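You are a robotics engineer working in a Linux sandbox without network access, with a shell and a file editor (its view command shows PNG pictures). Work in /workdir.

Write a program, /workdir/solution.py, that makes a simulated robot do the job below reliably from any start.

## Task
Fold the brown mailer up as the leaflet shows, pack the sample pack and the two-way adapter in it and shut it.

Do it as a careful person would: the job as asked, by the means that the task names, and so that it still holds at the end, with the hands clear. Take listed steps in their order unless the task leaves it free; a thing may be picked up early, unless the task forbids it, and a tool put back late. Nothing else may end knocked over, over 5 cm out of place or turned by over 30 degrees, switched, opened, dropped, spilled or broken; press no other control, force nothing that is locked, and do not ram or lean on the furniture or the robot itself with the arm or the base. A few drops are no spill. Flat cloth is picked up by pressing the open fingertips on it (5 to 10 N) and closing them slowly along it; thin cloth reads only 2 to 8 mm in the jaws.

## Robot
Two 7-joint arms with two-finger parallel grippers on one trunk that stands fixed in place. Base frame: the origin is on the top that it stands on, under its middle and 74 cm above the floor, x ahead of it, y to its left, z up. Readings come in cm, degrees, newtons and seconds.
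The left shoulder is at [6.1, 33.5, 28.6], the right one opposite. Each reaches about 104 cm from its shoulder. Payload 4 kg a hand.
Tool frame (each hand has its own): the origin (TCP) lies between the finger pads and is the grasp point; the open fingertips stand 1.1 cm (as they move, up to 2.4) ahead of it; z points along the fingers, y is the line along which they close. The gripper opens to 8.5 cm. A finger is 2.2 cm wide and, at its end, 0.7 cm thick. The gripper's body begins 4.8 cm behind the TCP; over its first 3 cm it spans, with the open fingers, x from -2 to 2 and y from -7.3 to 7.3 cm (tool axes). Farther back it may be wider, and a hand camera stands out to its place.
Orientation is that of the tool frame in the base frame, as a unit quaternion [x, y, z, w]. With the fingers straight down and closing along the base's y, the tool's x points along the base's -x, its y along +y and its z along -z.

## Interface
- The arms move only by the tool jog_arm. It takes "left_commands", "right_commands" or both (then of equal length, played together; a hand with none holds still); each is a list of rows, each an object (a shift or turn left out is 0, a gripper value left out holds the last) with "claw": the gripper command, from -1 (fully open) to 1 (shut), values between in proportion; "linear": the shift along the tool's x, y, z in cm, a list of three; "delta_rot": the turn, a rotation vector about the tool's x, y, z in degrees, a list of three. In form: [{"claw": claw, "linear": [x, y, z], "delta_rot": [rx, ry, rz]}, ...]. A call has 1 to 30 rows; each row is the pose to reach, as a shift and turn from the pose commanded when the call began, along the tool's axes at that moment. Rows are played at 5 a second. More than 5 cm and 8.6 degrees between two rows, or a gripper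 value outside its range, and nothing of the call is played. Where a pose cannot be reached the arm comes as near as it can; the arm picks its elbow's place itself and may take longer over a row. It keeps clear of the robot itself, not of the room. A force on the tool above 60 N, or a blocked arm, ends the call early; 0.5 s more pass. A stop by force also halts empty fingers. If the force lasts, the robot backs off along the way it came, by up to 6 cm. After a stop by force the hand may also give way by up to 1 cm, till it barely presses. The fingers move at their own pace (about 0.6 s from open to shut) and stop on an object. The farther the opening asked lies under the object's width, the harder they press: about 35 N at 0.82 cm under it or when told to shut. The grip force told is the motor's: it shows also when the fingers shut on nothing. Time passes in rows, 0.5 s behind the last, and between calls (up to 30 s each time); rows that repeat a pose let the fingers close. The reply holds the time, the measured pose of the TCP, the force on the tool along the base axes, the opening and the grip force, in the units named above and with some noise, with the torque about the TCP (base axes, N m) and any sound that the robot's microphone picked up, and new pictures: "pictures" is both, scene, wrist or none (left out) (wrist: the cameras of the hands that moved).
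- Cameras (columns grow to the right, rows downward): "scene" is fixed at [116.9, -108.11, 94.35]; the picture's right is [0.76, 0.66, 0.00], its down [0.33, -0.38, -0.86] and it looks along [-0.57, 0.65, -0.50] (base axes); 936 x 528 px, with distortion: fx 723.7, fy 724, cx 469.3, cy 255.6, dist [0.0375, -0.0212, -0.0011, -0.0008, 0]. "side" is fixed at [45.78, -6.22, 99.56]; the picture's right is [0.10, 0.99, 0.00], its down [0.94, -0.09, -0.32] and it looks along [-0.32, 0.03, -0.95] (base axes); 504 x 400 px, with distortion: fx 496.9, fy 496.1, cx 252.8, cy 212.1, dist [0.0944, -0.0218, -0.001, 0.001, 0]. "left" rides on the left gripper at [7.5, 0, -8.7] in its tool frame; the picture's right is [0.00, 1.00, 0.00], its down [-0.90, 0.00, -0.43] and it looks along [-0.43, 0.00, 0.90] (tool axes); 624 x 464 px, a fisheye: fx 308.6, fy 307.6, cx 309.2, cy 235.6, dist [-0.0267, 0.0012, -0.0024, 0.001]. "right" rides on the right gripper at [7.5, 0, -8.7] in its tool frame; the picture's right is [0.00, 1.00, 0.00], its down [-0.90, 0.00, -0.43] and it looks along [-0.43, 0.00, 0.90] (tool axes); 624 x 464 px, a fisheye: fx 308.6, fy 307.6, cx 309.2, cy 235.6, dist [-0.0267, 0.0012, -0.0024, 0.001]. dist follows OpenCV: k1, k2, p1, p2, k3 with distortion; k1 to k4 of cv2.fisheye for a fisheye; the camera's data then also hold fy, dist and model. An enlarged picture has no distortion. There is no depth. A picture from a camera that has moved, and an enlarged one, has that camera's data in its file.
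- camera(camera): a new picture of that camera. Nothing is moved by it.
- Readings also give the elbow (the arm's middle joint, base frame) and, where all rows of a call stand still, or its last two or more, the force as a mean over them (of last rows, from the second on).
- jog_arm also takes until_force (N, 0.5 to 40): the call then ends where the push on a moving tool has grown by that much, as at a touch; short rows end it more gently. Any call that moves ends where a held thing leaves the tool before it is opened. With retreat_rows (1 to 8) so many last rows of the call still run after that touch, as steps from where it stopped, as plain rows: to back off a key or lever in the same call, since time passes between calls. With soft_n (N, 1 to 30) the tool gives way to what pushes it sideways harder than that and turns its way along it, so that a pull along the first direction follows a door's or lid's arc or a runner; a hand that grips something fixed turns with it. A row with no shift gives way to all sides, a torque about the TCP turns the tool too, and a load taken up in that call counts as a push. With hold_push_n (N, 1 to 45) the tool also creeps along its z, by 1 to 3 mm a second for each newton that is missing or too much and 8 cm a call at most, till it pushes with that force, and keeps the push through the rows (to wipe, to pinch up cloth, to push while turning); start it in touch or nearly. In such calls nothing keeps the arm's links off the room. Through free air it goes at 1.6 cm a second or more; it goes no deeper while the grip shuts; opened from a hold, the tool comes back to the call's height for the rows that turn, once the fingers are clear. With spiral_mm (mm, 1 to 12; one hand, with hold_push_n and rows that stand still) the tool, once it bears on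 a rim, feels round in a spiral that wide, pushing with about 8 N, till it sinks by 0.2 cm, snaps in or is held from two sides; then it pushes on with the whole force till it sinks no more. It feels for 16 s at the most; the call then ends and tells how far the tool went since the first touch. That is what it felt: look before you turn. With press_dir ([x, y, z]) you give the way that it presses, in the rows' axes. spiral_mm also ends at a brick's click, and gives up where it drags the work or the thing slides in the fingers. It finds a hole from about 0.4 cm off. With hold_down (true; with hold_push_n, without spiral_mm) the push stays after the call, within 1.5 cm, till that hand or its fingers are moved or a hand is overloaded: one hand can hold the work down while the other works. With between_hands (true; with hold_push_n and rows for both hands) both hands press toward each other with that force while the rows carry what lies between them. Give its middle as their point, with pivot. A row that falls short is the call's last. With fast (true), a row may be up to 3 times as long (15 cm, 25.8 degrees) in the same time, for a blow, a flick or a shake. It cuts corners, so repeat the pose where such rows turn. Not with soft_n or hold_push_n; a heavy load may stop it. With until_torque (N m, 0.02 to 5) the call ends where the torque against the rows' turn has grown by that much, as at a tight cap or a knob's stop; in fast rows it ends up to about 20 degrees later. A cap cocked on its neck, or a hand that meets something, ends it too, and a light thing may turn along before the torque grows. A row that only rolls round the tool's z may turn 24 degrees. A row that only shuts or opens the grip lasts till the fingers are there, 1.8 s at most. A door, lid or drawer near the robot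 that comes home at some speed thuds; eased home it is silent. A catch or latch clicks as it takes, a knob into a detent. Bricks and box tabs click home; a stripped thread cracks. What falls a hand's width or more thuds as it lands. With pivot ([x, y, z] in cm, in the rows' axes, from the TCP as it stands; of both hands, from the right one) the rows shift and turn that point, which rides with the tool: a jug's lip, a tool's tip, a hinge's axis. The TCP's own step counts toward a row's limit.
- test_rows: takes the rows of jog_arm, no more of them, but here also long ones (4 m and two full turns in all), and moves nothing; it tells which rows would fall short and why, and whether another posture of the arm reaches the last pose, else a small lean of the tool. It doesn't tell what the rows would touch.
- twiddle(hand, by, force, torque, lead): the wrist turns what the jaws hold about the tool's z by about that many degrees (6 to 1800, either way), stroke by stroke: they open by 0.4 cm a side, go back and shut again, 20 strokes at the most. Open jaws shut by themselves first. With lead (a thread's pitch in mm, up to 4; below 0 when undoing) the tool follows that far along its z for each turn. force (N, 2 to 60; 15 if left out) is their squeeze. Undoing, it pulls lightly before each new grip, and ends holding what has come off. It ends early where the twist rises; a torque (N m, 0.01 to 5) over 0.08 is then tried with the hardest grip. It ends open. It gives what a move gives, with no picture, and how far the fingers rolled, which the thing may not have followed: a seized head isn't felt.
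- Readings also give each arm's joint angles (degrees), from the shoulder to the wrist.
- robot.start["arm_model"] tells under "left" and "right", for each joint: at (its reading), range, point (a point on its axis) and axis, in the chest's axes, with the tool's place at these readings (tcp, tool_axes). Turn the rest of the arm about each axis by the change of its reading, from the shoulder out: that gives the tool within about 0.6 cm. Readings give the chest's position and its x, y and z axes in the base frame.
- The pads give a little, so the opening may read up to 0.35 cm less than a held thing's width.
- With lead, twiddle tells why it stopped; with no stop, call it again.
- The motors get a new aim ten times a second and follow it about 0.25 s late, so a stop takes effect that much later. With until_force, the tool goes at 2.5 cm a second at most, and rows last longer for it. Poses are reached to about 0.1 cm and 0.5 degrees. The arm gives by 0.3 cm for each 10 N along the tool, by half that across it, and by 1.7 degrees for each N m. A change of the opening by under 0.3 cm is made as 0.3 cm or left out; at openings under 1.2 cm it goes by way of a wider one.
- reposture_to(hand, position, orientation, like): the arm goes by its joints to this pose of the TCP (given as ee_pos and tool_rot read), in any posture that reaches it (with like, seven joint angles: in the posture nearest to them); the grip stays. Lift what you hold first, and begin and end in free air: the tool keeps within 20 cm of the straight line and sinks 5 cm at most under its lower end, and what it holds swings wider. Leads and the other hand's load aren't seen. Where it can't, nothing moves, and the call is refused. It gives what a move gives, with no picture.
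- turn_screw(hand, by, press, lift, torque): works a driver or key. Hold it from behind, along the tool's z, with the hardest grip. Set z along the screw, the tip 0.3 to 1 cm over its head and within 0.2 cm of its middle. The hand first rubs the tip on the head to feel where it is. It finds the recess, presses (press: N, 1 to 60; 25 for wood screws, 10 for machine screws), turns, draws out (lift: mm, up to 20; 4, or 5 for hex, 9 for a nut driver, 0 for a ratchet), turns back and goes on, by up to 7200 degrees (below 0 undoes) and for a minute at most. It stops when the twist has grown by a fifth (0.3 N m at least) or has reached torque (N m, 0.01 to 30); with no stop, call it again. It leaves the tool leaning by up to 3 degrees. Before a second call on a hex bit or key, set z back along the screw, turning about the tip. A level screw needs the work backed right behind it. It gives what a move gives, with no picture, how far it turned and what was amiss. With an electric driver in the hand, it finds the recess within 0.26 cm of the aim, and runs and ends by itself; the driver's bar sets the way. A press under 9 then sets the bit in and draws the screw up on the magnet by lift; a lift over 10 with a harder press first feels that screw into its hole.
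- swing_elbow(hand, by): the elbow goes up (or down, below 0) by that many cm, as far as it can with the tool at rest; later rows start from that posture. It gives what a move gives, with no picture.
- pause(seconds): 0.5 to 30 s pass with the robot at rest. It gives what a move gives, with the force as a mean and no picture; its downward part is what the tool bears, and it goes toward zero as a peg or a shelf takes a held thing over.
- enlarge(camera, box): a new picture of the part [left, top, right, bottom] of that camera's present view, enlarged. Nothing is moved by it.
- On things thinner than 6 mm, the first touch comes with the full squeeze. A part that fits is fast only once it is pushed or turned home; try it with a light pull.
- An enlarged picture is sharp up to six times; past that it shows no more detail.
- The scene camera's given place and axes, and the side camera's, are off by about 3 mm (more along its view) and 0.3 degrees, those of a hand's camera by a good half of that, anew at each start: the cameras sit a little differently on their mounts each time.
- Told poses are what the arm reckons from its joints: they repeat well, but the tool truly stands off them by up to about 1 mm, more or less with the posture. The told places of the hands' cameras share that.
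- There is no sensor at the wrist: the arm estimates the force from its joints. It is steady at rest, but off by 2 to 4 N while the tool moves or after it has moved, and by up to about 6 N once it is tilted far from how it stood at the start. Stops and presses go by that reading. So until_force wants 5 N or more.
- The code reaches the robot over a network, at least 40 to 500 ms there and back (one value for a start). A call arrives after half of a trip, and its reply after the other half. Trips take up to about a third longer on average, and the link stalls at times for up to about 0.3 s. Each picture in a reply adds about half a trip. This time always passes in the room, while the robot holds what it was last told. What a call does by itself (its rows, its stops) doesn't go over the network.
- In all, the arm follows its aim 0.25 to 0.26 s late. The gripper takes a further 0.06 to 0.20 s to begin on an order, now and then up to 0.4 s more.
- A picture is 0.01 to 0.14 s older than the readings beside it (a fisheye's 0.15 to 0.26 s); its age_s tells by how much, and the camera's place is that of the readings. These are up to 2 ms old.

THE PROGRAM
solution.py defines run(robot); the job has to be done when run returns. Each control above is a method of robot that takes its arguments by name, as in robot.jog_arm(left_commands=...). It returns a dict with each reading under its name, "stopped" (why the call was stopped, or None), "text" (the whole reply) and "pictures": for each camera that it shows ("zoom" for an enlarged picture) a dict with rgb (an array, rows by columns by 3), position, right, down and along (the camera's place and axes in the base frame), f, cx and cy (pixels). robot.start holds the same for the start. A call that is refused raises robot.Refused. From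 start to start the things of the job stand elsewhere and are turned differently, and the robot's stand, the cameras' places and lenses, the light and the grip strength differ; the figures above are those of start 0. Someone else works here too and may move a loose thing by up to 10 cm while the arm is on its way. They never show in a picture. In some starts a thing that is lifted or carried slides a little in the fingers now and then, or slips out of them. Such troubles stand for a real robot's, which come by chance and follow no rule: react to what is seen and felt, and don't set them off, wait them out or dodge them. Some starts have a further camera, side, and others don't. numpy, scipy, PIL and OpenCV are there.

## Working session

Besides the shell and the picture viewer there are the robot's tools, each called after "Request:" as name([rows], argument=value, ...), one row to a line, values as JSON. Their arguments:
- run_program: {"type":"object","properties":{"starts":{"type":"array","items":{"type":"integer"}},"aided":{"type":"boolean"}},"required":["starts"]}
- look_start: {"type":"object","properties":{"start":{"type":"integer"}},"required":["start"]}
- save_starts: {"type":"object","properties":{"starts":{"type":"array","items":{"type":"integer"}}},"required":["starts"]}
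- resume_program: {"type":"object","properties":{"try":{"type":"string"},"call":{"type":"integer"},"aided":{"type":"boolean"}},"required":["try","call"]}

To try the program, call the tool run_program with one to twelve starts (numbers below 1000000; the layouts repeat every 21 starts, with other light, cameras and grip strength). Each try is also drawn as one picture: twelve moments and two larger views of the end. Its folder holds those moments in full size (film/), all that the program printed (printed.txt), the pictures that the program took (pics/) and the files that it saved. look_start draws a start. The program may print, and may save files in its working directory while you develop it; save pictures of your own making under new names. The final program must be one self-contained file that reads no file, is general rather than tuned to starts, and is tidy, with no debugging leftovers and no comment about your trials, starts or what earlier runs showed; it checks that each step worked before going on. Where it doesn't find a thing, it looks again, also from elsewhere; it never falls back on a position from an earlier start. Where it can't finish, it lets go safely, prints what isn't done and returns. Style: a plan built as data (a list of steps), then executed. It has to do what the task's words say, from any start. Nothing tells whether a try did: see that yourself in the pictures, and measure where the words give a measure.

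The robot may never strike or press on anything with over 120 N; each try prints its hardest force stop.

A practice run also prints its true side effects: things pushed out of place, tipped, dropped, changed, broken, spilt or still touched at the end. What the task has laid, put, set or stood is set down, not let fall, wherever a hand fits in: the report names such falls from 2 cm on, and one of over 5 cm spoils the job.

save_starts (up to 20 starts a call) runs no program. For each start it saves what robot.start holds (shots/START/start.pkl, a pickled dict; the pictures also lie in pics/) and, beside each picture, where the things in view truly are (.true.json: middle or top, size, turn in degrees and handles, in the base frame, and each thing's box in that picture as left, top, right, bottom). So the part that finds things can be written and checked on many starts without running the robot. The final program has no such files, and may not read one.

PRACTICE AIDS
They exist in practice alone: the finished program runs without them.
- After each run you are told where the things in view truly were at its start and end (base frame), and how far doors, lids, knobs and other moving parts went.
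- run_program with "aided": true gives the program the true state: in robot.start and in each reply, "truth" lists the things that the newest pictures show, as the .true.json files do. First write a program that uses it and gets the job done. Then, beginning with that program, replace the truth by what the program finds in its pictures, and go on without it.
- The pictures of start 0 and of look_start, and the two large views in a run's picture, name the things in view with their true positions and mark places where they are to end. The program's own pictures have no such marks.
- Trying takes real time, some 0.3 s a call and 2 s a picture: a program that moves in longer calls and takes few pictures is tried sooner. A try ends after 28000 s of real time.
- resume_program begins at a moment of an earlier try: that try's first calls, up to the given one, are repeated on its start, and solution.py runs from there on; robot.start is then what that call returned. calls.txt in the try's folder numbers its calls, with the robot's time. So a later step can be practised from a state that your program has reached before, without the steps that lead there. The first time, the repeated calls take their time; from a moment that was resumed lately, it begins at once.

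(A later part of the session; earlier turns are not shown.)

```bash
cd /workdir && ls && wc -l src/*
```

```text
build.py
cam.py
cs.py
e1.py
e2.py
e3.py
e4.py
e5.py
e6.py
ed.py
edge.py
edges.pkl
geo.py
lay.py
lib0.py
lib1.py
lib2.py
m.py
mont.py
pics
runs
shots
sm.py
solution.py
src
src_039
st.py
st_037.py
start0
t1.py
t2.py
   86 src/a_head.py
  372 src/b_vis.py
  192 src/c_mot.py
  164 src/d_job.py
  392 src/e_fold.py
  227 src/f_pack.py
  118 src/g_shut.py
   61 src/h_plan.py
   82 src/z_dbg.py
 1694 total
```

```bash
cd /workdir && cat src/a_head.py src/b_vis.py
```

```text
"""Folds a roll-end mailer, packs a sample pack and an adapter in it and shuts it.

Lengths are in cm, angles in degrees, forces in N. A hand is +1 (left) or -1 (right).
The mailer's frame has x along its floor and y toward its lid.
"""
import copy
import re
from collections import namedtuple

import cv2
import numpy as np
from scipy.spatial.transform import Rotation

LEFT, RIGHT = 1, -1
HANDS = (LEFT, RIGHT)
HAND_NAME = {LEFT: "left", RIGHT: "right"}


class Failed(Exception):
    """A step did not do what it should."""


def require(condition, complaint):
    if not condition:
        raise Failed(complaint)


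# ---------------------------------------------------------------- geometry

def sin(angle):
    return np.sin(np.radians(angle))


def cos(angle):
    return np.cos(np.radians(angle))


def wrap(angle):
    return (angle + 180) % 360 - 180


def heading(angle):
    return np.array([cos(angle), sin(angle)])


def bearing(vector):
    return np.degrees(np.arctan2(vector[1], vector[0]))


def unit(vectors):
    return vectors / (np.linalg.norm(vectors, axis=-1, keepdims=True) + 1e-12)


def turn(rotvec):
    return Rotation.from_rotvec(np.radians(rotvec)).as_matrix()


def rigid(rotation, shift):
    frame = np.eye(4)
    frame[:3, :3], frame[:3, 3] = rotation, shift
    return frame


def moved(frame, points):
    return np.asarray(points) @ frame[:3, :3].T + frame[:3, 3]


def lifted(points, z):
    return np.c_[points, np.full(len(points), z)]


def grid(xs, ys):
    return np.stack(np.meshgrid(xs, ys, indexing="ij"), -1).reshape(-1, 2)


def rectangle(x0, x1, y0, y1):
    return [(x0, y0), (x1, y0), (x1, y1), (x0, y1)]


def symmetric(half):
    return half + [(-x, y) for x, y in half[::-1]]


def shoulder(hand):
    return np.array([6.0, 33.0 * hand, 28.6])


# ---------------------------------------------------------------- the things' shapes and colours

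def ramp(value, low, high):
    return np.clip((value - low) / (high - low), 0, 1)


def tints(rgb):
    """Brightness, red over blue and green over both, the last two as shares of the whole."""
    red, green, blue = np.moveaxis(rgb, -1, 0)
    total = red + green + blue + 15
    return total / 3, (red - blue) / total, (green - (red + blue) / 2) / total


def is_card(rgb):
    light, warm, green = tints(rgb)
    return ramp(warm, .05, .10) * ramp(green, -.04, -.02) * ramp(green, .07, .05) * ramp(light, 30, 45)


def is_blue(rgb):
    light, warm, green = tints(rgb)
    return ramp(warm, -.07, -.15) * ramp(green, .07, .04) * ramp(light, 25, 40)


def is_white(rgb):
    light, warm, green = tints(rgb)
    return ramp(light, 105, 150) * ramp(abs(warm), .10, .07) * ramp(abs(green), .06, .04)


def is_table(rgb):
    light, warm, green = tints(rgb)
    return ramp(light, 150, 120) * ramp(abs(warm), .10, .07) * ramp(abs(green), .05, .03)


class Part:
    """A convex prism; with a parent, it turns up about a hinge that runs across `outward`."""

    def __init__(self, outline, top=.3, bottom=0., parent=None, hinge=(0, 0), outward=(1, 0)):
        corners = cv2.convexHull(np.float32(outline))[:, 0].astype(float)
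        sides = np.roll(corners, -1, 0) - corners
        normals = unit(sides[:, ::-1] * [1, -1])
        self.parent, self.corners = parent, corners
        self.hinge, self.axis = np.r_[hinge, .15], np.array([outward[1], -outward[0], 0])
        self.normals = np.r_[lifted(normals, 0), [[0, 0, 1], [0, 0, -1]]]
        self.offsets = np.r_[(normals * corners).sum(1), top, -bottom]
        lines = [(np.r_[a, z], np.r_[b, 0]) for a, b in zip(corners, sides) for z in (bottom, top)]
        lines += [(np.r_[a, bottom], np.array([0, 0, top - bottom])) for a in corners]
        rim = [(a + b * (k + .5) / n, unit(b)) for a, b in lines
               for n in [int(np.linalg.norm(b) / .7)] for k in range(n)]
        self.rim, self.tangents = map(np.array, zip(*rim))
        face = lifted(grid(*[np.arange(a + .6, b, 1.1) for a, b in zip(corners.min(0), corners.max(0))]), top)
        self.face = face[(face @ self.normals[:-2].T < self.offsets[:-2] - .35).all(1)]

    def hit(self, origin, rays, limit):
        speed, room = rays @ self.normals.T, self.offsets - self.normals @ origin
        with np.errstate(divide="ignore", invalid="ignore"):
            reach = room / speed
        enter = np.where(speed < 0, reach, 0).max(1)
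        leave = np.where(speed >= 0, reach, np.inf).min(1)
        return enter < np.minimum(leave, limit)


def mailer_parts():
    parts = {
        "floor": Part(rectangle(-9.33, 9.33, -5.9, 5.9)),
        "front": Part(rectangle(-9, 9, -12.2, -5.9), parent="floor", hinge=(0, -5.9), outward=(0, -1)),
        "back": Part(rectangle(-9, 9, 5.9, 12.2), parent="floor", hinge=(0, 5.9), outward=(0, 1)),
        "lid": Part(rectangle(-8.25, 8.25, 12.2, 23.63), parent="back", hinge=(0, 12.2), outward=(0, 1)),
        "tuck": Part(symmetric([(7.75, 23.63), (7.75, 27.35), (7.16, 28.76), (5.75, 29.35)]),
                     parent="lid", hinge=(0, 23.63), outward=(0, 1)),
    }
    ear = [(9, 6.2), (14.1, 6.2), (14.4, 6.5), (14.4, 10.4), (11.95, 11.75), (9, 12.03)]
    wing = [(8.25, 23.05), (13.6, 21.1), (13.6, 17.4), (12.05, 14.74), (10.67, 13.4), (9.28, 12.6), (8.25, 12.43)]
    for h in HANDS:
        for name, outline, parent, hinge in (
                ("front ear", [(x, -y) for x, y in ear], "front", 9),
                ("back ear", ear, "back", 9),
                ("wing", wing, "lid", 8.25),
                ("outer", rectangle(9.33, 15.63, -6.1, 6.1), "floor", 9.33),
                ("ridge", rectangle(15.63, 16.3, -5.9, 5.9), ("outer", h), 15.63),
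                ("inner", [(16.3, -5.63), (22.45, -5.35), (22.45, 5.35), (16.3, 5.63)], ("ridge", h), 16.3)):
            parts[name, h] = Part([(h * x, y) for x, y in outline],
                                  parent=parent, hinge=(h * hinge, 0), outward=(h, 0))
    return parts


class Thing:
    """A shape with a colour. Its state holds its place and the angle of each hinge."""

    def __init__(self, name, parts, colour):
        self.name, self.parts, self.colour = name, parts, colour
        self.state = dict.fromkeys(["x", "y", "z", "yaw", "pitch"] + [k for k in parts if parts[k].parent], 0.)

    def __getitem__(self, key):
        return self.state[key]

    def varied(self, changes):
        other = copy.copy(self)
        other.state = {**self.state, **changes}
        return other

    def at(self, x, y, yaw):
        return self.varied({"x": x, "y": y, "yaw": yaw})

    @property
    def centre(self):
        return np.array([self["x"], self["y"]])

    def frames(self):
        rotation = turn([0, 0, self["yaw"]]) @ turn([0, self["pitch"], 0])
        frames = {None: rigid(rotation, [self["x"], self["y"], self["z"]])}
        for key, part in self.parts.items():
            swing = turn(part.axis * self.state.get(key, 0))
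            frames[key] = frames[part.parent] @ rigid(swing, part.hinge - swing @ part.hinge)
        return frames

    def points(self, kind, keys=None):
        frames = self.frames()
        return np.concatenate([moved(frames[k], getattr(self.parts[k], kind)) for k in keys or self.parts])

    def tangents(self):
        frames = self.frames()
        return np.concatenate([p.tangents @ frames[k][:3, :3].T for k, p in self.parts.items()])

    def hit(self, origin, targets, limit=np.inf):
        """Whether the rays from the origin through the targets meet the thing; the targets are at 1."""
        frames, found = self.frames(), np.zeros(len(targets), bool)
        for key, part in self.parts.items():
            rotation, shift = frames[key][:3, :3], frames[key][:3, 3]
            found |= part.hit((origin - shift) @ rotation, (targets - origin) @ rotation, limit)
        return found

    def branch(self, key):
        """The part and all that hang on it."""
        return [key] + [k for child, p in self.parts.items() if p.parent == key for k in self.branch(child)]


# ---------------------------------------------------------------- seeing

class View:
    """One picture with its camera, corrected by `mount`, and the balls that stand for the robot in it."""

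    def __init__(self, name, picture, mount, balls):
        self.name, self.picture, self.balls = name, picture, balls
        self.rgb = picture["rgb"].astype(np.float32)
        self.screen = None
        self.place(mount)

    def past(self, screen):
        """The same view, blind to what a known thing hides."""
        other = copy.copy(self)
        other.screen = screen
        return other

    def place(self, mount):
        axes = np.array([self.picture[k] for k in ("right", "down", "along")])
        self.origin = self.picture["position"] + mount[:3] @ axes
        self.axes = turn(mount[3:]).T @ axes

    def pixels(self, points):
        lens = self.picture
        x, y, z = np.moveaxis((points - self.origin) @ self.axes.T, -1, 0)
        k = lens.get("dist")
        if lens.get("model") == "fisheye":
            radius = np.hypot(x, y) + 1e-9
            angle = np.minimum(np.arctan2(radius, z), 1.5)
            scale = angle * np.polyval([*k[3::-1], 1], angle ** 2) / radius
            a, b = x * scale, y * scale
        else:
            a, b = np.clip([x, y] / np.maximum(z, 1e-3), -1.2, 1.2)
            if k is not None:
                r2 = a * a + b * b
                scale = np.polyval([k[4], k[1], k[0], 1], r2)
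                a, b = (a * scale + 2 * k[2] * a * b + k[3] * (r2 + 2 * a * a),
                        b * scale + 2 * k[3] * a * b + k[2] * (r2 + 2 * b * b))
        return lens["f"] * a + lens["cx"], lens.get("fy", lens["f"]) * b + lens["cy"]

    def colours(self, points):
        u, v = (np.float32(c).reshape(len(points), -1) for c in self.pixels(points))
        return cv2.remap(self.rgb, u, v, cv2.INTER_LINEAR).reshape(points.shape)

    def sees(self, points):
        """Whether the points are in the picture and not behind the robot."""
        u, v = self.pixels(points)
        rows, columns = self.rgb.shape[:2]
        seen = (u > 6) & (u < columns - 7) & (v > 6) & (v < rows - 7)
        if self.picture.get("model") == "fisheye":
            seen &= np.hypot(u - columns / 2, v - rows / 2) < .48 * columns
        rays, centres = points[seen] - self.origin, self.balls[:, :3] - self.origin
        along = unit(rays) @ centres.T
        nearest = np.clip(along, 0, np.linalg.norm(rays, axis=1)[:, None])
        misses = (centres ** 2).sum(1) - 2 * nearest * along + nearest ** 2
        seen[seen] = (misses > self.balls[:, 3] ** 2).all(1)
        if self.screen:
            seen[seen] = ~self.screen.hit(self.origin, points[seen], .98)
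        return seen

    def outline(self, thing):
        """The visible points of the thing's silhouette: their indices, places and outward normals."""
        points = thing.points("rim")
        index = np.flatnonzero(self.sees(points))
        points = points[index]
        normals = unit(np.cross(points - self.origin, thing.tangents()[index]))
        normals[thing.hit(self.origin, points + .03 * normals)] *= -1
        keep = thing.hit(self.origin, points - .25 * normals)
        for distance in (.03, .35, .7):
            keep &= ~thing.hit(self.origin, points + distance * normals)
        return index[keep], points[keep], normals[keep]

    def edges(self, thing, reach):
        """For each silhouette point, how far out the picture shows the edge, and how surely."""
        index, points, normals = self.outline(thing)
        if len(index) < 4:
            return index[:0], points[:0], normals[:0], np.zeros(0), np.zeros(0)
        pixel = np.linalg.norm(points - self.origin, axis=1) / self.picture["f"]
        count = int(min(reach / np.median(pixel), 40)) + 6
        offsets = np.arange(-count, count + 1) * pixel[:, None]
        colours = self.colours(points[:, None] + offsets[..., None] * normals[:, None])
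        inside = cv2.blur(thing.colour(cv2.blur(colours, (3, 1))), (2, 1))
        gate = inside[:, 2:-5] * (1 - inside[:, 6:-1])
        slope = np.linalg.norm(colours[:, 2:] - colours[:, :-2], axis=-1)
        merit = gate * slope[:, 3:-2] / (1 + (offsets[:, 4:-3] / reach) ** 2)
        rows, best = np.arange(len(index)), merit.argmax(1)
        around = np.stack([slope[rows, best + 3 + k] for k in range(-2, 3)], 1) ** 2 + 1e-6
        offset = offsets[rows, best + 4] + pixel * (around @ np.arange(-2, 3)) / around.sum(1)
        return index, points, normals, offset, gate[rows, best] * ramp(slope[rows, best + 3], 5, 20)


def evidence(views, colour, points):
    """For each point: in how many views it has the colour, and in how many it plainly has not."""
    has, lacks = np.zeros((2, len(points)))
    for view in views:
        seen = view.sees(points)
        if seen.any():
            match = colour(view.colours(points[seen]))
            has[seen] += match
            lacks[seen] += 1 - match
    return has, lacks


def search(thing, views, xs, ys, yaws, ring=False, keep=1):
    """The places, on a grid of 1 cm, where the thing's colour best fills its shape."""
    shape = thing.at(0, 0, 0)
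    inner = shape.points("face")
    inner = inner[::1 + len(inner) // 400]
    outer = np.zeros((0, 3))
    if ring:
        outer = grid(np.arange(-30, 31), np.arange(-30, 35)).astype(float)
        gap = np.linalg.norm(outer[:, None] - shape.points("rim")[:, :2], axis=-1).min(1)
        outer = lifted(outer, inner[:, 2].min() * .7)
        outer = outer[(gap > 1.5) & (gap < 2.6) & ~shape.hit(np.array([0, 0, 1e4]), outer)]
    points, signs = np.r_[inner, outer], np.r_[np.ones(len(inner)), -np.ones(len(outer))]
    margin = int(np.linalg.norm(points[:, :2], axis=1).max()) + 2
    xs, ys = (np.arange(int(a) - margin, int(b) + margin + 1) for a, b in (xs, ys))
    levels, layers = np.round(points[:, 2] / 1.5), []
    for level in np.unique(levels):
        for sign in np.unique(signs[levels == level]):
            chosen = points[(levels == level) & (signs == sign)]
            has, lacks = evidence(views, thing.colour, lifted(grid(xs, ys), chosen[:, 2].mean()))
            worth = has - 1.5 * lacks if sign > 0 else .3 * lacks - has
            layers.append((chosen[:, :2], np.float32(worth / (has + lacks + 1)).reshape(len(xs), len(ys))))
    scores = []
    for yaw in yaws:
        score = 0
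        for chosen, worth in layers:
            kernel = np.zeros((2 * margin + 1,) * 2, np.float32)
            cells = np.round(chosen @ turn([0, 0, yaw])[:2, :2].T).astype(int) + margin
            np.add.at(kernel, tuple(cells.T), 1)
            score = score + cv2.matchTemplate(worth, kernel, cv2.TM_CCORR)
        scores.append(score)
    scores, found = np.array(scores), []
    for _ in range(keep):
        k, i, j = np.unravel_index(scores.argmax(), scores.shape)
        found.append(thing.at(xs[margin + i], ys[margin + j], yaws[k]))
        scores[:, max(i - 5, 0):i + 6, max(j - 5, 0):j + 6] = -np.inf
    return found


def fit(thing, views, doubts, mounts=None, reaches=(2, 1.2, .7, .4, .3)):
    """Pulls the thing's silhouette onto the edges in the pictures.

    `doubts` names the free entries of its state with how far each may be off. With `mounts`,
    the cameras' corrections are found as well and written there.
    """
    keys, names = list(doubts), sorted({view.name for view in views})
    spreads = [doubts[k] for k in keys]
    for name in names:
        size = (1 if name in HAND_NAME.values() else 2) * (.17 if mounts else .04)
        spreads += [size] * 6
    prior = np.diag(np.array(spreads, float) ** -2)
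    start, change = thing, np.zeros(len(spreads))
    for reach in reaches:
        rim = thing.points("rim")
        motion = np.stack([thing.varied({k: thing[k] + .01}).points("rim") - rim for k in keys], -1) / .01
        rows, targets, weights = [], [], []
        for view in views:
            index, points, normals, offset, sure = view.edges(thing, reach)
            row = np.zeros((len(index), len(spreads)))
            row[:, :len(keys)] = np.einsum("pi,pik->pk", normals, motion[index])
            first = len(keys) + 6 * names.index(view.name)
            row[:, first:first + 3] = -normals @ view.axes.T
            row[:, first + 3:first + 6] = -np.radians(np.cross(points - view.origin, normals) @ view.axes.T)
            pixel = np.linalg.norm(points - view.origin, axis=1) / view.picture["f"]
            rows.append(row), targets.append(offset), weights.append(sure / (.1 ** 2 + pixel ** 2))
        rows, targets, weights = np.concatenate(rows), np.concatenate(targets), np.concatenate(weights)
        step = np.zeros(len(spreads))
        for scale in np.array([1, .5, .3, .3]) * reach:
            weighted = rows.T * weights / (1 + ((targets - rows @ step) / scale) ** 2) ** 2
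            step = np.linalg.solve(weighted @ rows + prior, weighted @ targets - prior @ change)
        if not mounts:
            step[len(keys):] = 0
        change += step
        thing = start.varied({k: start[k] + change[i] for i, k in enumerate(keys)})
        if mounts:
            for i, name in enumerate(names):
                mounts[name] = mounts[name] + step[len(keys) + 6 * i:][:6]
            for view in views:
                view.place(mounts[view.name])
    return thing


def support(thing, views):
    """The share of the thing's visible silhouette that the pictures bear out."""
    found = [view.edges(thing, .4)[3:] for view in views]
    offset, sure = (np.concatenate(column) for column in zip(*found))
    return np.sum((sure > .4) & (abs(offset) < .3)) / (len(sure) + 8)


def likeliest(thing, views, choices, keys):
    """Of several variations of the thing's state, the one whose parts `keys` best explain the pictures."""
    options = [thing.varied(choice) for choice in choices]
    points = np.concatenate([option.points("face", keys) for option in options])
    points = points[::1 + len(points) // 2500]
    scores = np.zeros(len(options))
    for view in views:
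        seen = points[view.sees(points)]
        if len(seen):
            match = 2 * thing.colour(view.colours(seen)) - 1
            scores += [match @ option.hit(view.origin, seen) for option in options]
    return options[np.flatnonzero(scores >= scores.max() - 2)[0]]


def chain(points, radius):
    """Balls (x, y, z, radius) that cover a line through the points."""
    pieces = [np.linspace(a, b, 2 + int(np.linalg.norm(np.subtract(a, b)) / radius))
              for a, b in zip(points, points[1:])]
    return lifted(np.concatenate(pieces), radius)


def tool_frame(reading, hand):
    name = HAND_NAME[hand]
    return rigid(Rotation.from_quat(reading[name + "_tool_rot"]).as_matrix(), reading[name + "_ee_pos"])


def hand_balls(tool, opening, with_camera=True):
    balls = [chain(moved(tool, [(0, 0, -31), (0, 0, -16)]), 5.2)]
    for side in (1, -1):
        finger = [(0, side * (opening / 2 + .5), 1.2), (0, side * (opening / 2 + 1), -2), (0, side * 5.3, -6)]
        balls += [chain(moved(tool, finger), 1.7), chain(moved(tool, [(0, side * 2, -7), (0, side * 2, -13)]), 3.8)]
    if with_camera:
        balls.append(chain(moved(tool, [(7.5, -3.5, -10.5), (7.5, 3.5, -10.5), (-4, 0, -11)]), 2.8))
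    return np.concatenate(balls)


def robot_balls(reading, camera):
    balls = [chain([(0, 0, 2), (0, 0, 10)], 5.5), chain([(0, 0, 10), (0, 0, 90)], 2.5)]
    for hand, name in HAND_NAME.items():
        tool = tool_frame(reading, hand)
        joints = [shoulder(hand) * [1, 1, .1], shoulder(hand), reading[name + "_elbow"], moved(tool, (0, 0, -31))]
        balls += [chain(joints, 5.6), hand_balls(tool, reading[name + "_width"], camera != name)]
    return np.concatenate(balls)
```

```bash
cd /workdir && cat src/c_mot.py src/d_job.py
```

```text
class Eyes:
    """Takes pictures and keeps the corrections of the cameras' places."""

    def __init__(self, robot, arms):
        self.robot, self.arms = robot, arms
        self.cameras = ["left", "right", "scene"] + ["side"] * ("side" in robot.start["pictures"])
        self.mounts = {name: np.zeros(6) for name in self.cameras}

    def views(self, cameras=None):
        return [View(name, self.robot.camera(camera=name)["pictures"][name], self.mounts[name],
                     robot_balls(self.arms.reading, name)) for name in cameras or self.cameras]


# ---------------------------------------------------------------- moving
# A pose is [x, y, z of the fingertips, bearing of the hand's camera, lean toward x, lean toward y, opening].

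def pose(x, y, z, facing=0., lean=(0., 0.), opening=0.):
    return np.array([x, y, z, facing, *lean, opening], float)


def tool_axes(p):
    return turn([-p[5], p[4], 0]) @ turn([0, 0, p[3]]) @ np.diag([1., -1, -1])


def finger_reach(opening):
    """How far the fingertips stand ahead of the TCP."""
    return np.sqrt(32.5 - (max(opening, 0) / 2 - .6) ** 2) - 3.27


def frame_of(p):
    axes = tool_axes(p)
    return rigid(axes, p[:3] - finger_reach(p[6]) * axes[:, 2])


def pose_of(frame, like):
    """The pose with this tool frame, with the opening and the winding of the pose `like`."""
    top = -frame[:3, 2]
    lean = unit(top[:2]) * np.degrees(np.arctan2(np.hypot(*top[:2]), top[2]))
    facing = bearing(turn([lean[1], -lean[0], 0]) @ frame[:3, 0])
    tip = frame[:3, 3] - finger_reach(like[6]) * top
    return pose(*tip, like[3] + wrap(facing - like[3]), lean, like[6])


def shifted(p, shift):
    return np.r_[p[:3] + shift, p[3:]]


def raised(p, height):
    return shifted(p, [0, 0, height])


def withdrawn(p, distance):
    return shifted(p, -distance * tool_axes(p)[:, 2])


def opened(p, opening):
    return np.r_[p[:6], opening]


def swung(p, point, rotvec):
    rotation = turn(rotvec)
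    return pose_of(rigid(rotation, point - rotation @ point) @ frame_of(p), p)


def by_corner(p):
    """Raises a leaning hand so that the fingertips' lowest corner is at the pose's height."""
    axes = tool_axes(p)
    return raised(p, 1.1 * abs(axes[2, 0]) + (.75 + p[6] / 2) * abs(axes[2, 1]))


def wrist(p):
    return moved(frame_of(p), [0, 0, -30.95])


def cramp(hand, p):
    """How much nearer to its shoulder the wrist would be than the elbow allows."""
    return 25.3 - np.linalg.norm(wrist(p) - shoulder(hand))


def winding(hand, p):
    """About how far the last joint is turned from its middle."""
    return p[3] - bearing(wrist(p) - shoulder(hand))


def eased(hand, p, way=None):
    """Leans the hand that way, or else away from its shoulder, until the arm is not cramped."""
    p, way = p.copy(), unit((p[:3] - shoulder(hand))[:2]) if way is None else way
    while cramp(hand, p) > 0 and np.hypot(*p[4:6]) < 70:
        p[4:6] += .5 * way
    return p


class Arms:
    """Moves the hands along lists of poses."""

    def __init__(self, robot):
        self.robot, self.reading, self.aim = robot, robot.start, {}
        for hand, name in HAND_NAME.items():
            outward = bearing(self.reading[name + "_ee_pos"] - shoulder(hand))
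            self.aim[hand] = pose(0, 0, 0, outward - hand * self.reading[name + "_joint angles"][6],
                                  opening=min(self.width(hand), 8.5))
        self.settle(HANDS)

    def width(self, hand):
        return self.reading[HAND_NAME[hand] + "_width"]

    def force(self, hand):
        return np.array(self.reading[HAND_NAME[hand] + "_contact_force"])

    def measured(self, hand):
        return pose_of(tool_frame(self.reading, hand), self.aim[hand])

    def settle(self, hands):
        self.aim.update({hand: self.measured(hand) for hand in hands})

    def rows(self, paths, step):
        """Cuts the paths into rows short enough for the arms, played together."""
        paths = {hand: path if isinstance(path, list) else [path] for hand, path in paths.items()}
        rows, last = [], self.aim
        for i in range(max(map(len, paths.values()))):
            goal = {hand: path[min(i, len(path) - 1)] for hand, path in paths.items()}
            changes = [goal[hand] - last[hand] for hand in paths]
            count = int(np.ceil(max(
                max((np.linalg.norm(d[:3]) + .042 * np.hypot(*d[4:6]) + .3 * abs(d[6])) / step,
                    (abs(d[3]) + np.hypot(*d[4:6])) / 8.3, 1) for d in changes)))
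            rows += [{hand: last[hand] + d * (k + 1) / count for hand, d in zip(paths, changes)}
                     for k in range(count)]
            last = goal
        return rows

    def commands(self, rows):
        commands = {}
        for hand in rows[0]:
            undo = np.linalg.inv(frame_of(self.aim[hand]))
            steps = [(undo @ frame_of(row[hand]), row[hand][6]) for row in rows]
            commands[HAND_NAME[hand] + "_commands"] = [
                {"linear": step[:3, 3].tolist(),
                 "delta_rot": np.degrees(Rotation.from_matrix(step[:3, :3]).as_rotvec()).tolist(),
                 "claw": float(np.clip(1 - opening / 4.25, -1, 1))} for step, opening in steps]
        return commands

    def move(self, paths, step=4.5, dwell=0, holding=False, **options):
        """Plays the paths. Returns False where a touch that was asked for ended them."""
        rows = self.rows(paths, step)
        rows += rows[-1:] * dwell
        while rows:
            batch, rows = rows[:30], rows[30:]
            self.reading = self.robot.jog_arm(**self.commands(batch), **options)
            self.aim.update(batch[-1])
            stopped, text = self.reading["stopped"], self.reading["text"]
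            if stopped or "hold_push_n" in options:
                self.settle(paths)
            require("out of reach" not in text, "an arm fell short")
            if stopped and "as was asked" in text:
                return False
            if stopped:
                require("left the tool" in text and not holding, str(stopped))
                rest = batch[int(re.search(r"stopped in row (\d+)", text)[1]):] + rows or batch[-1:]
                rows = self.rows({hand: [row[hand] for row in rest] for hand in paths}, step)
        return True

    def uncramped(self, paths, step):
        rows = self.rows(paths, step)
        return {hand: [eased(hand, row[hand]) for row in rows] for hand in paths}

    def travel(self, paths, step=4.4, **options):
        """Moves through free air, leaning away from the shoulder where the way passes near it."""
        self.move(self.uncramped(paths, step), **options)
        self.settle(paths)

    def reaches(self, hand, path):
        """Whether the arm can follow the path from where it is."""
        rows = self.rows({hand: path}, 12)
        rows = rows[::-1 - len(rows) // 30][::-1]
        try:
            return "fall short" not in self.robot.test_rows(**self.commands(rows))["text"]
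        except self.robot.Refused:
            return False

    def press(self, hand, force):
        """Presses straight down and keeps pressing until the hand is moved."""
        down = tool_axes(self.aim[hand]).T @ [0, 0, -1]
        self.move({hand: self.aim[hand]}, dwell=3, hold_push_n=force, hold_down=True, press_dir=down.tolist())

    def rise(self, hand, height):
        self.move({hand: raised(self.aim[hand], height)})
        self.settle([hand])

    def wait(self, seconds):
        self.reading = self.robot.pause(seconds=seconds)


# ---------------------------------------------------------------- what is known of the job

WALL, FLOOR_TOP, ITEM_TOP = 6.3, .3, 1.9
PLACE_DOUBTS = {"x": 1.5, "y": 1.5, "yaw": 5}


class Job:
    def __init__(self, robot):
        self.arms = Arms(robot)
        self.eyes = Eyes(robot, self.arms)
        self.box = Thing("mailer", mailer_parts(), is_card)
        self.items = {
            "sample pack": Thing("sample pack", {"body": Part(rectangle(-4.5, 4.5, -2.5, 2.5), ITEM_TOP)}, is_blue),
            "adapter": Thing("adapter", {"body": Part(rectangle(-2.7, 2.7, -2, 2), ITEM_TOP)}, is_white)}
        self.found = set()
        self.folds = {}
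        self.holds = dict.fromkeys(HANDS)
        self.edge = None
        self.lead = RIGHT
        self.views = []

    def fitted(self, guess, **changes):
        doubts = {**PLACE_DOUBTS, **dict.fromkeys(self.folds, 4)}
        return fit(guess, self.views, doubts, **changes)

    def look(self):
        """Finds the mailer anew, folded as far as the job has come."""
        self.views = self.eyes.views()
        guess = self.box.varied(self.folds)
        box = self.fitted(guess)
        if support(box, self.views) < .6:
            around = [(c - 15, c + 15) for c in guess.centre]
            others = search(guess, self.views, *around, guess["yaw"] + np.arange(-48, 49, 4), keep=2)
            box = max([box] + [self.fitted(other) for other in others], key=lambda b: support(b, self.views))
        require(support(box, self.views) > .35, "the mailer does not look as it should")
        self.box = box
        return box

    def angle(self, key, choices):
        """Looks how far a hinge is folded. The expected angle comes first among the choices."""
        self.folds[key] = choices[0]
        self.look()
        box = likeliest(self.box, self.views, [{key: a} for a in choices], self.box.branch(key))
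        self.folds[key] = box[key]
        self.box = self.fitted(box)
        self.folds[key] = self.box[key]
        return self.box[key]

    def sight(self, name, views, near=None):
        """Looks for an item in the views, near a place or all over the table."""
        views = [view.past(self.box) for view in views]
        spans = [(c - 13, c + 13) for c in near] if near is not None else [(-12, self.edge + 2), (-58, 58)]
        guesses = search(self.items[name].varied({"z": 0, "pitch": 0}), views, *spans, np.arange(0, 180, 10), True, 3)
        for guess in guesses:
            item = fit(guess, views, {"x": 2, "y": 2, "yaw": 20}, reaches=(1.2, .8, .5, .4, .3))
            has, lacks = evidence(views, item.colour, item.points("face"))
            if support(item, views) > .45 and has.sum() > lacks.sum():
                self.items[name] = item
                self.found.add(name)
                return item
        return None


def at(box, hand, x, y, z, facing=0., lean_x=0., lean_y=0., opening=0.):
    """A pose given in the mailer's frame, mirrored for the right hand."""
    rotation = turn([0, 0, box["yaw"]])[:2, :2]
    return pose(*(box.centre + rotation @ [hand * x, y]), z, box["yaw"] - 90 + hand * facing,
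                rotation @ [hand * lean_x, lean_y], opening)


def front_of(box):
    return heading(box["yaw"] - 90)


def within_reach(box, hand, *place, **hand_pose):
    """As `at`, leaning toward the mailer's front as far as the arm needs, with z at the lowest corner."""
    return by_corner(eased(hand, at(box, hand, *place, **hand_pose), front_of(box)))


def hover(job, hand):
    return pose(max(job.box["x"] + 2, 30), job.box["y"] + 18 * hand, 17, 70 * hand, opening=8.5)


def clear(job, *hands):
    """Lifts empty hands off the work, to where their cameras see it."""
    arms, paths = job.arms, {}
    for hand in hands:
        if job.holds[hand] == "press":
            arms.rise(hand, 3)
        job.holds[hand] = None
        paths[hand] = [raised(arms.aim[hand], max(12 - arms.aim[hand][2], 0)), hover(job, hand)]
    arms.travel(paths)


def press_floor(job, hand, x, y, lean, force):
    def spot():
        return within_reach(job.box, hand, x, y, FLOOR_TOP + .3, lean_x=lean)
    job.arms.travel({hand: [raised(job.arms.aim[hand], max(12 - job.arms.aim[hand][2], 0)), raised(spot(), 11)]})
    job.look()
    job.arms.travel({hand: [raised(spot(), 11), spot()]})
    job.holds[hand] = "press"
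    job.arms.press(hand, force)
    job.look()
    require(np.linalg.norm((spot() - job.arms.aim[hand])[:2]) < 1.5, "the mailer has moved")


def hold_floor(job, hand, x=4.2, y=1.2, lean=13.):
    """This hand holds the floor down, the other is free, and the mailer's place is fresh."""
    if job.holds[-hand]:
        clear(job, -hand)
    if job.holds[hand] == "press":
        job.look()
    else:
        press_floor(job, hand, x, y, lean, 40)


def pinch(job, hand, p, thickness, what):
    job.holds[hand] = what
    job.arms.move({hand: opened(p, 0)}, step=.5, dwell=2)
    check_pinch(job, hand, thickness)


def check_pinch(job, hand, thickness):
    require(-.2 < job.arms.width(hand) - thickness < .4, f"the {job.holds[hand]} is not between the fingers")


def let_go(job, hand, opening=3., distance=7.):
    arms = job.arms
    arms.move({hand: opened(arms.aim[hand], opening)}, step=.5, dwell=1)
    job.holds[hand] = None
    arms.travel({hand: withdrawn(arms.aim[hand], distance)})


# ---------------------------------------------------------------- finding everything

def table_edge(views, y):
    """How far ahead of the robot the bare table ends."""
    xs = np.arange(12, 70, .2)
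    points = lifted(grid(xs, y + np.arange(-25, 26)), 0)
    table, other = evidence(views, is_table, points)
    card = evidence(views, is_card, points)[0]
    return xs[np.cumsum((table - other + card).reshape(len(xs), -1).sum(1)).argmax()]


def survey(job):
    """Looks from several sides, with the flat blank as the cameras' calibration target."""
    arms, eyes = job.arms, job.eyes
    everywhere = (-5, 55), (-40, 40), np.arange(-180, 180, 4)
    middle = search(job.box, eyes.views(), *everywhere, ring=True)[0]["y"] / 2
    eyes.mounts = {name: np.zeros(6) for name in eyes.cameras}
    views = []
    for facing, apart in ((-90, 18), (0, 24), (90, 14)):
        arms.travel({h: pose(33, middle + h * apart, 24, h * facing, opening=8.5) for h in HANDS})
        views += eyes.views(eyes.cameras if facing >= 0 else eyes.cameras[:2])
    box = search(job.box, views, *everywhere, ring=True)[0]
    box = fit(box, views, {"x": 3, "y": 3, "yaw": 8}, eyes.mounts, reaches=(2, 1.5, 1, .7, .4, .3, .3))
    require(min(support(box, views[:2]), support(box, views[-4:])) > .6, "the flat mailer is not found")
    job.box, job.views = box.varied({"yaw": wrap(box["yaw"] - 90) + 90}), views
    job.edge = table_edge(views, box["y"])
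    for name in job.items:
        job.sight(name, views)
    clear(job, *HANDS)
```

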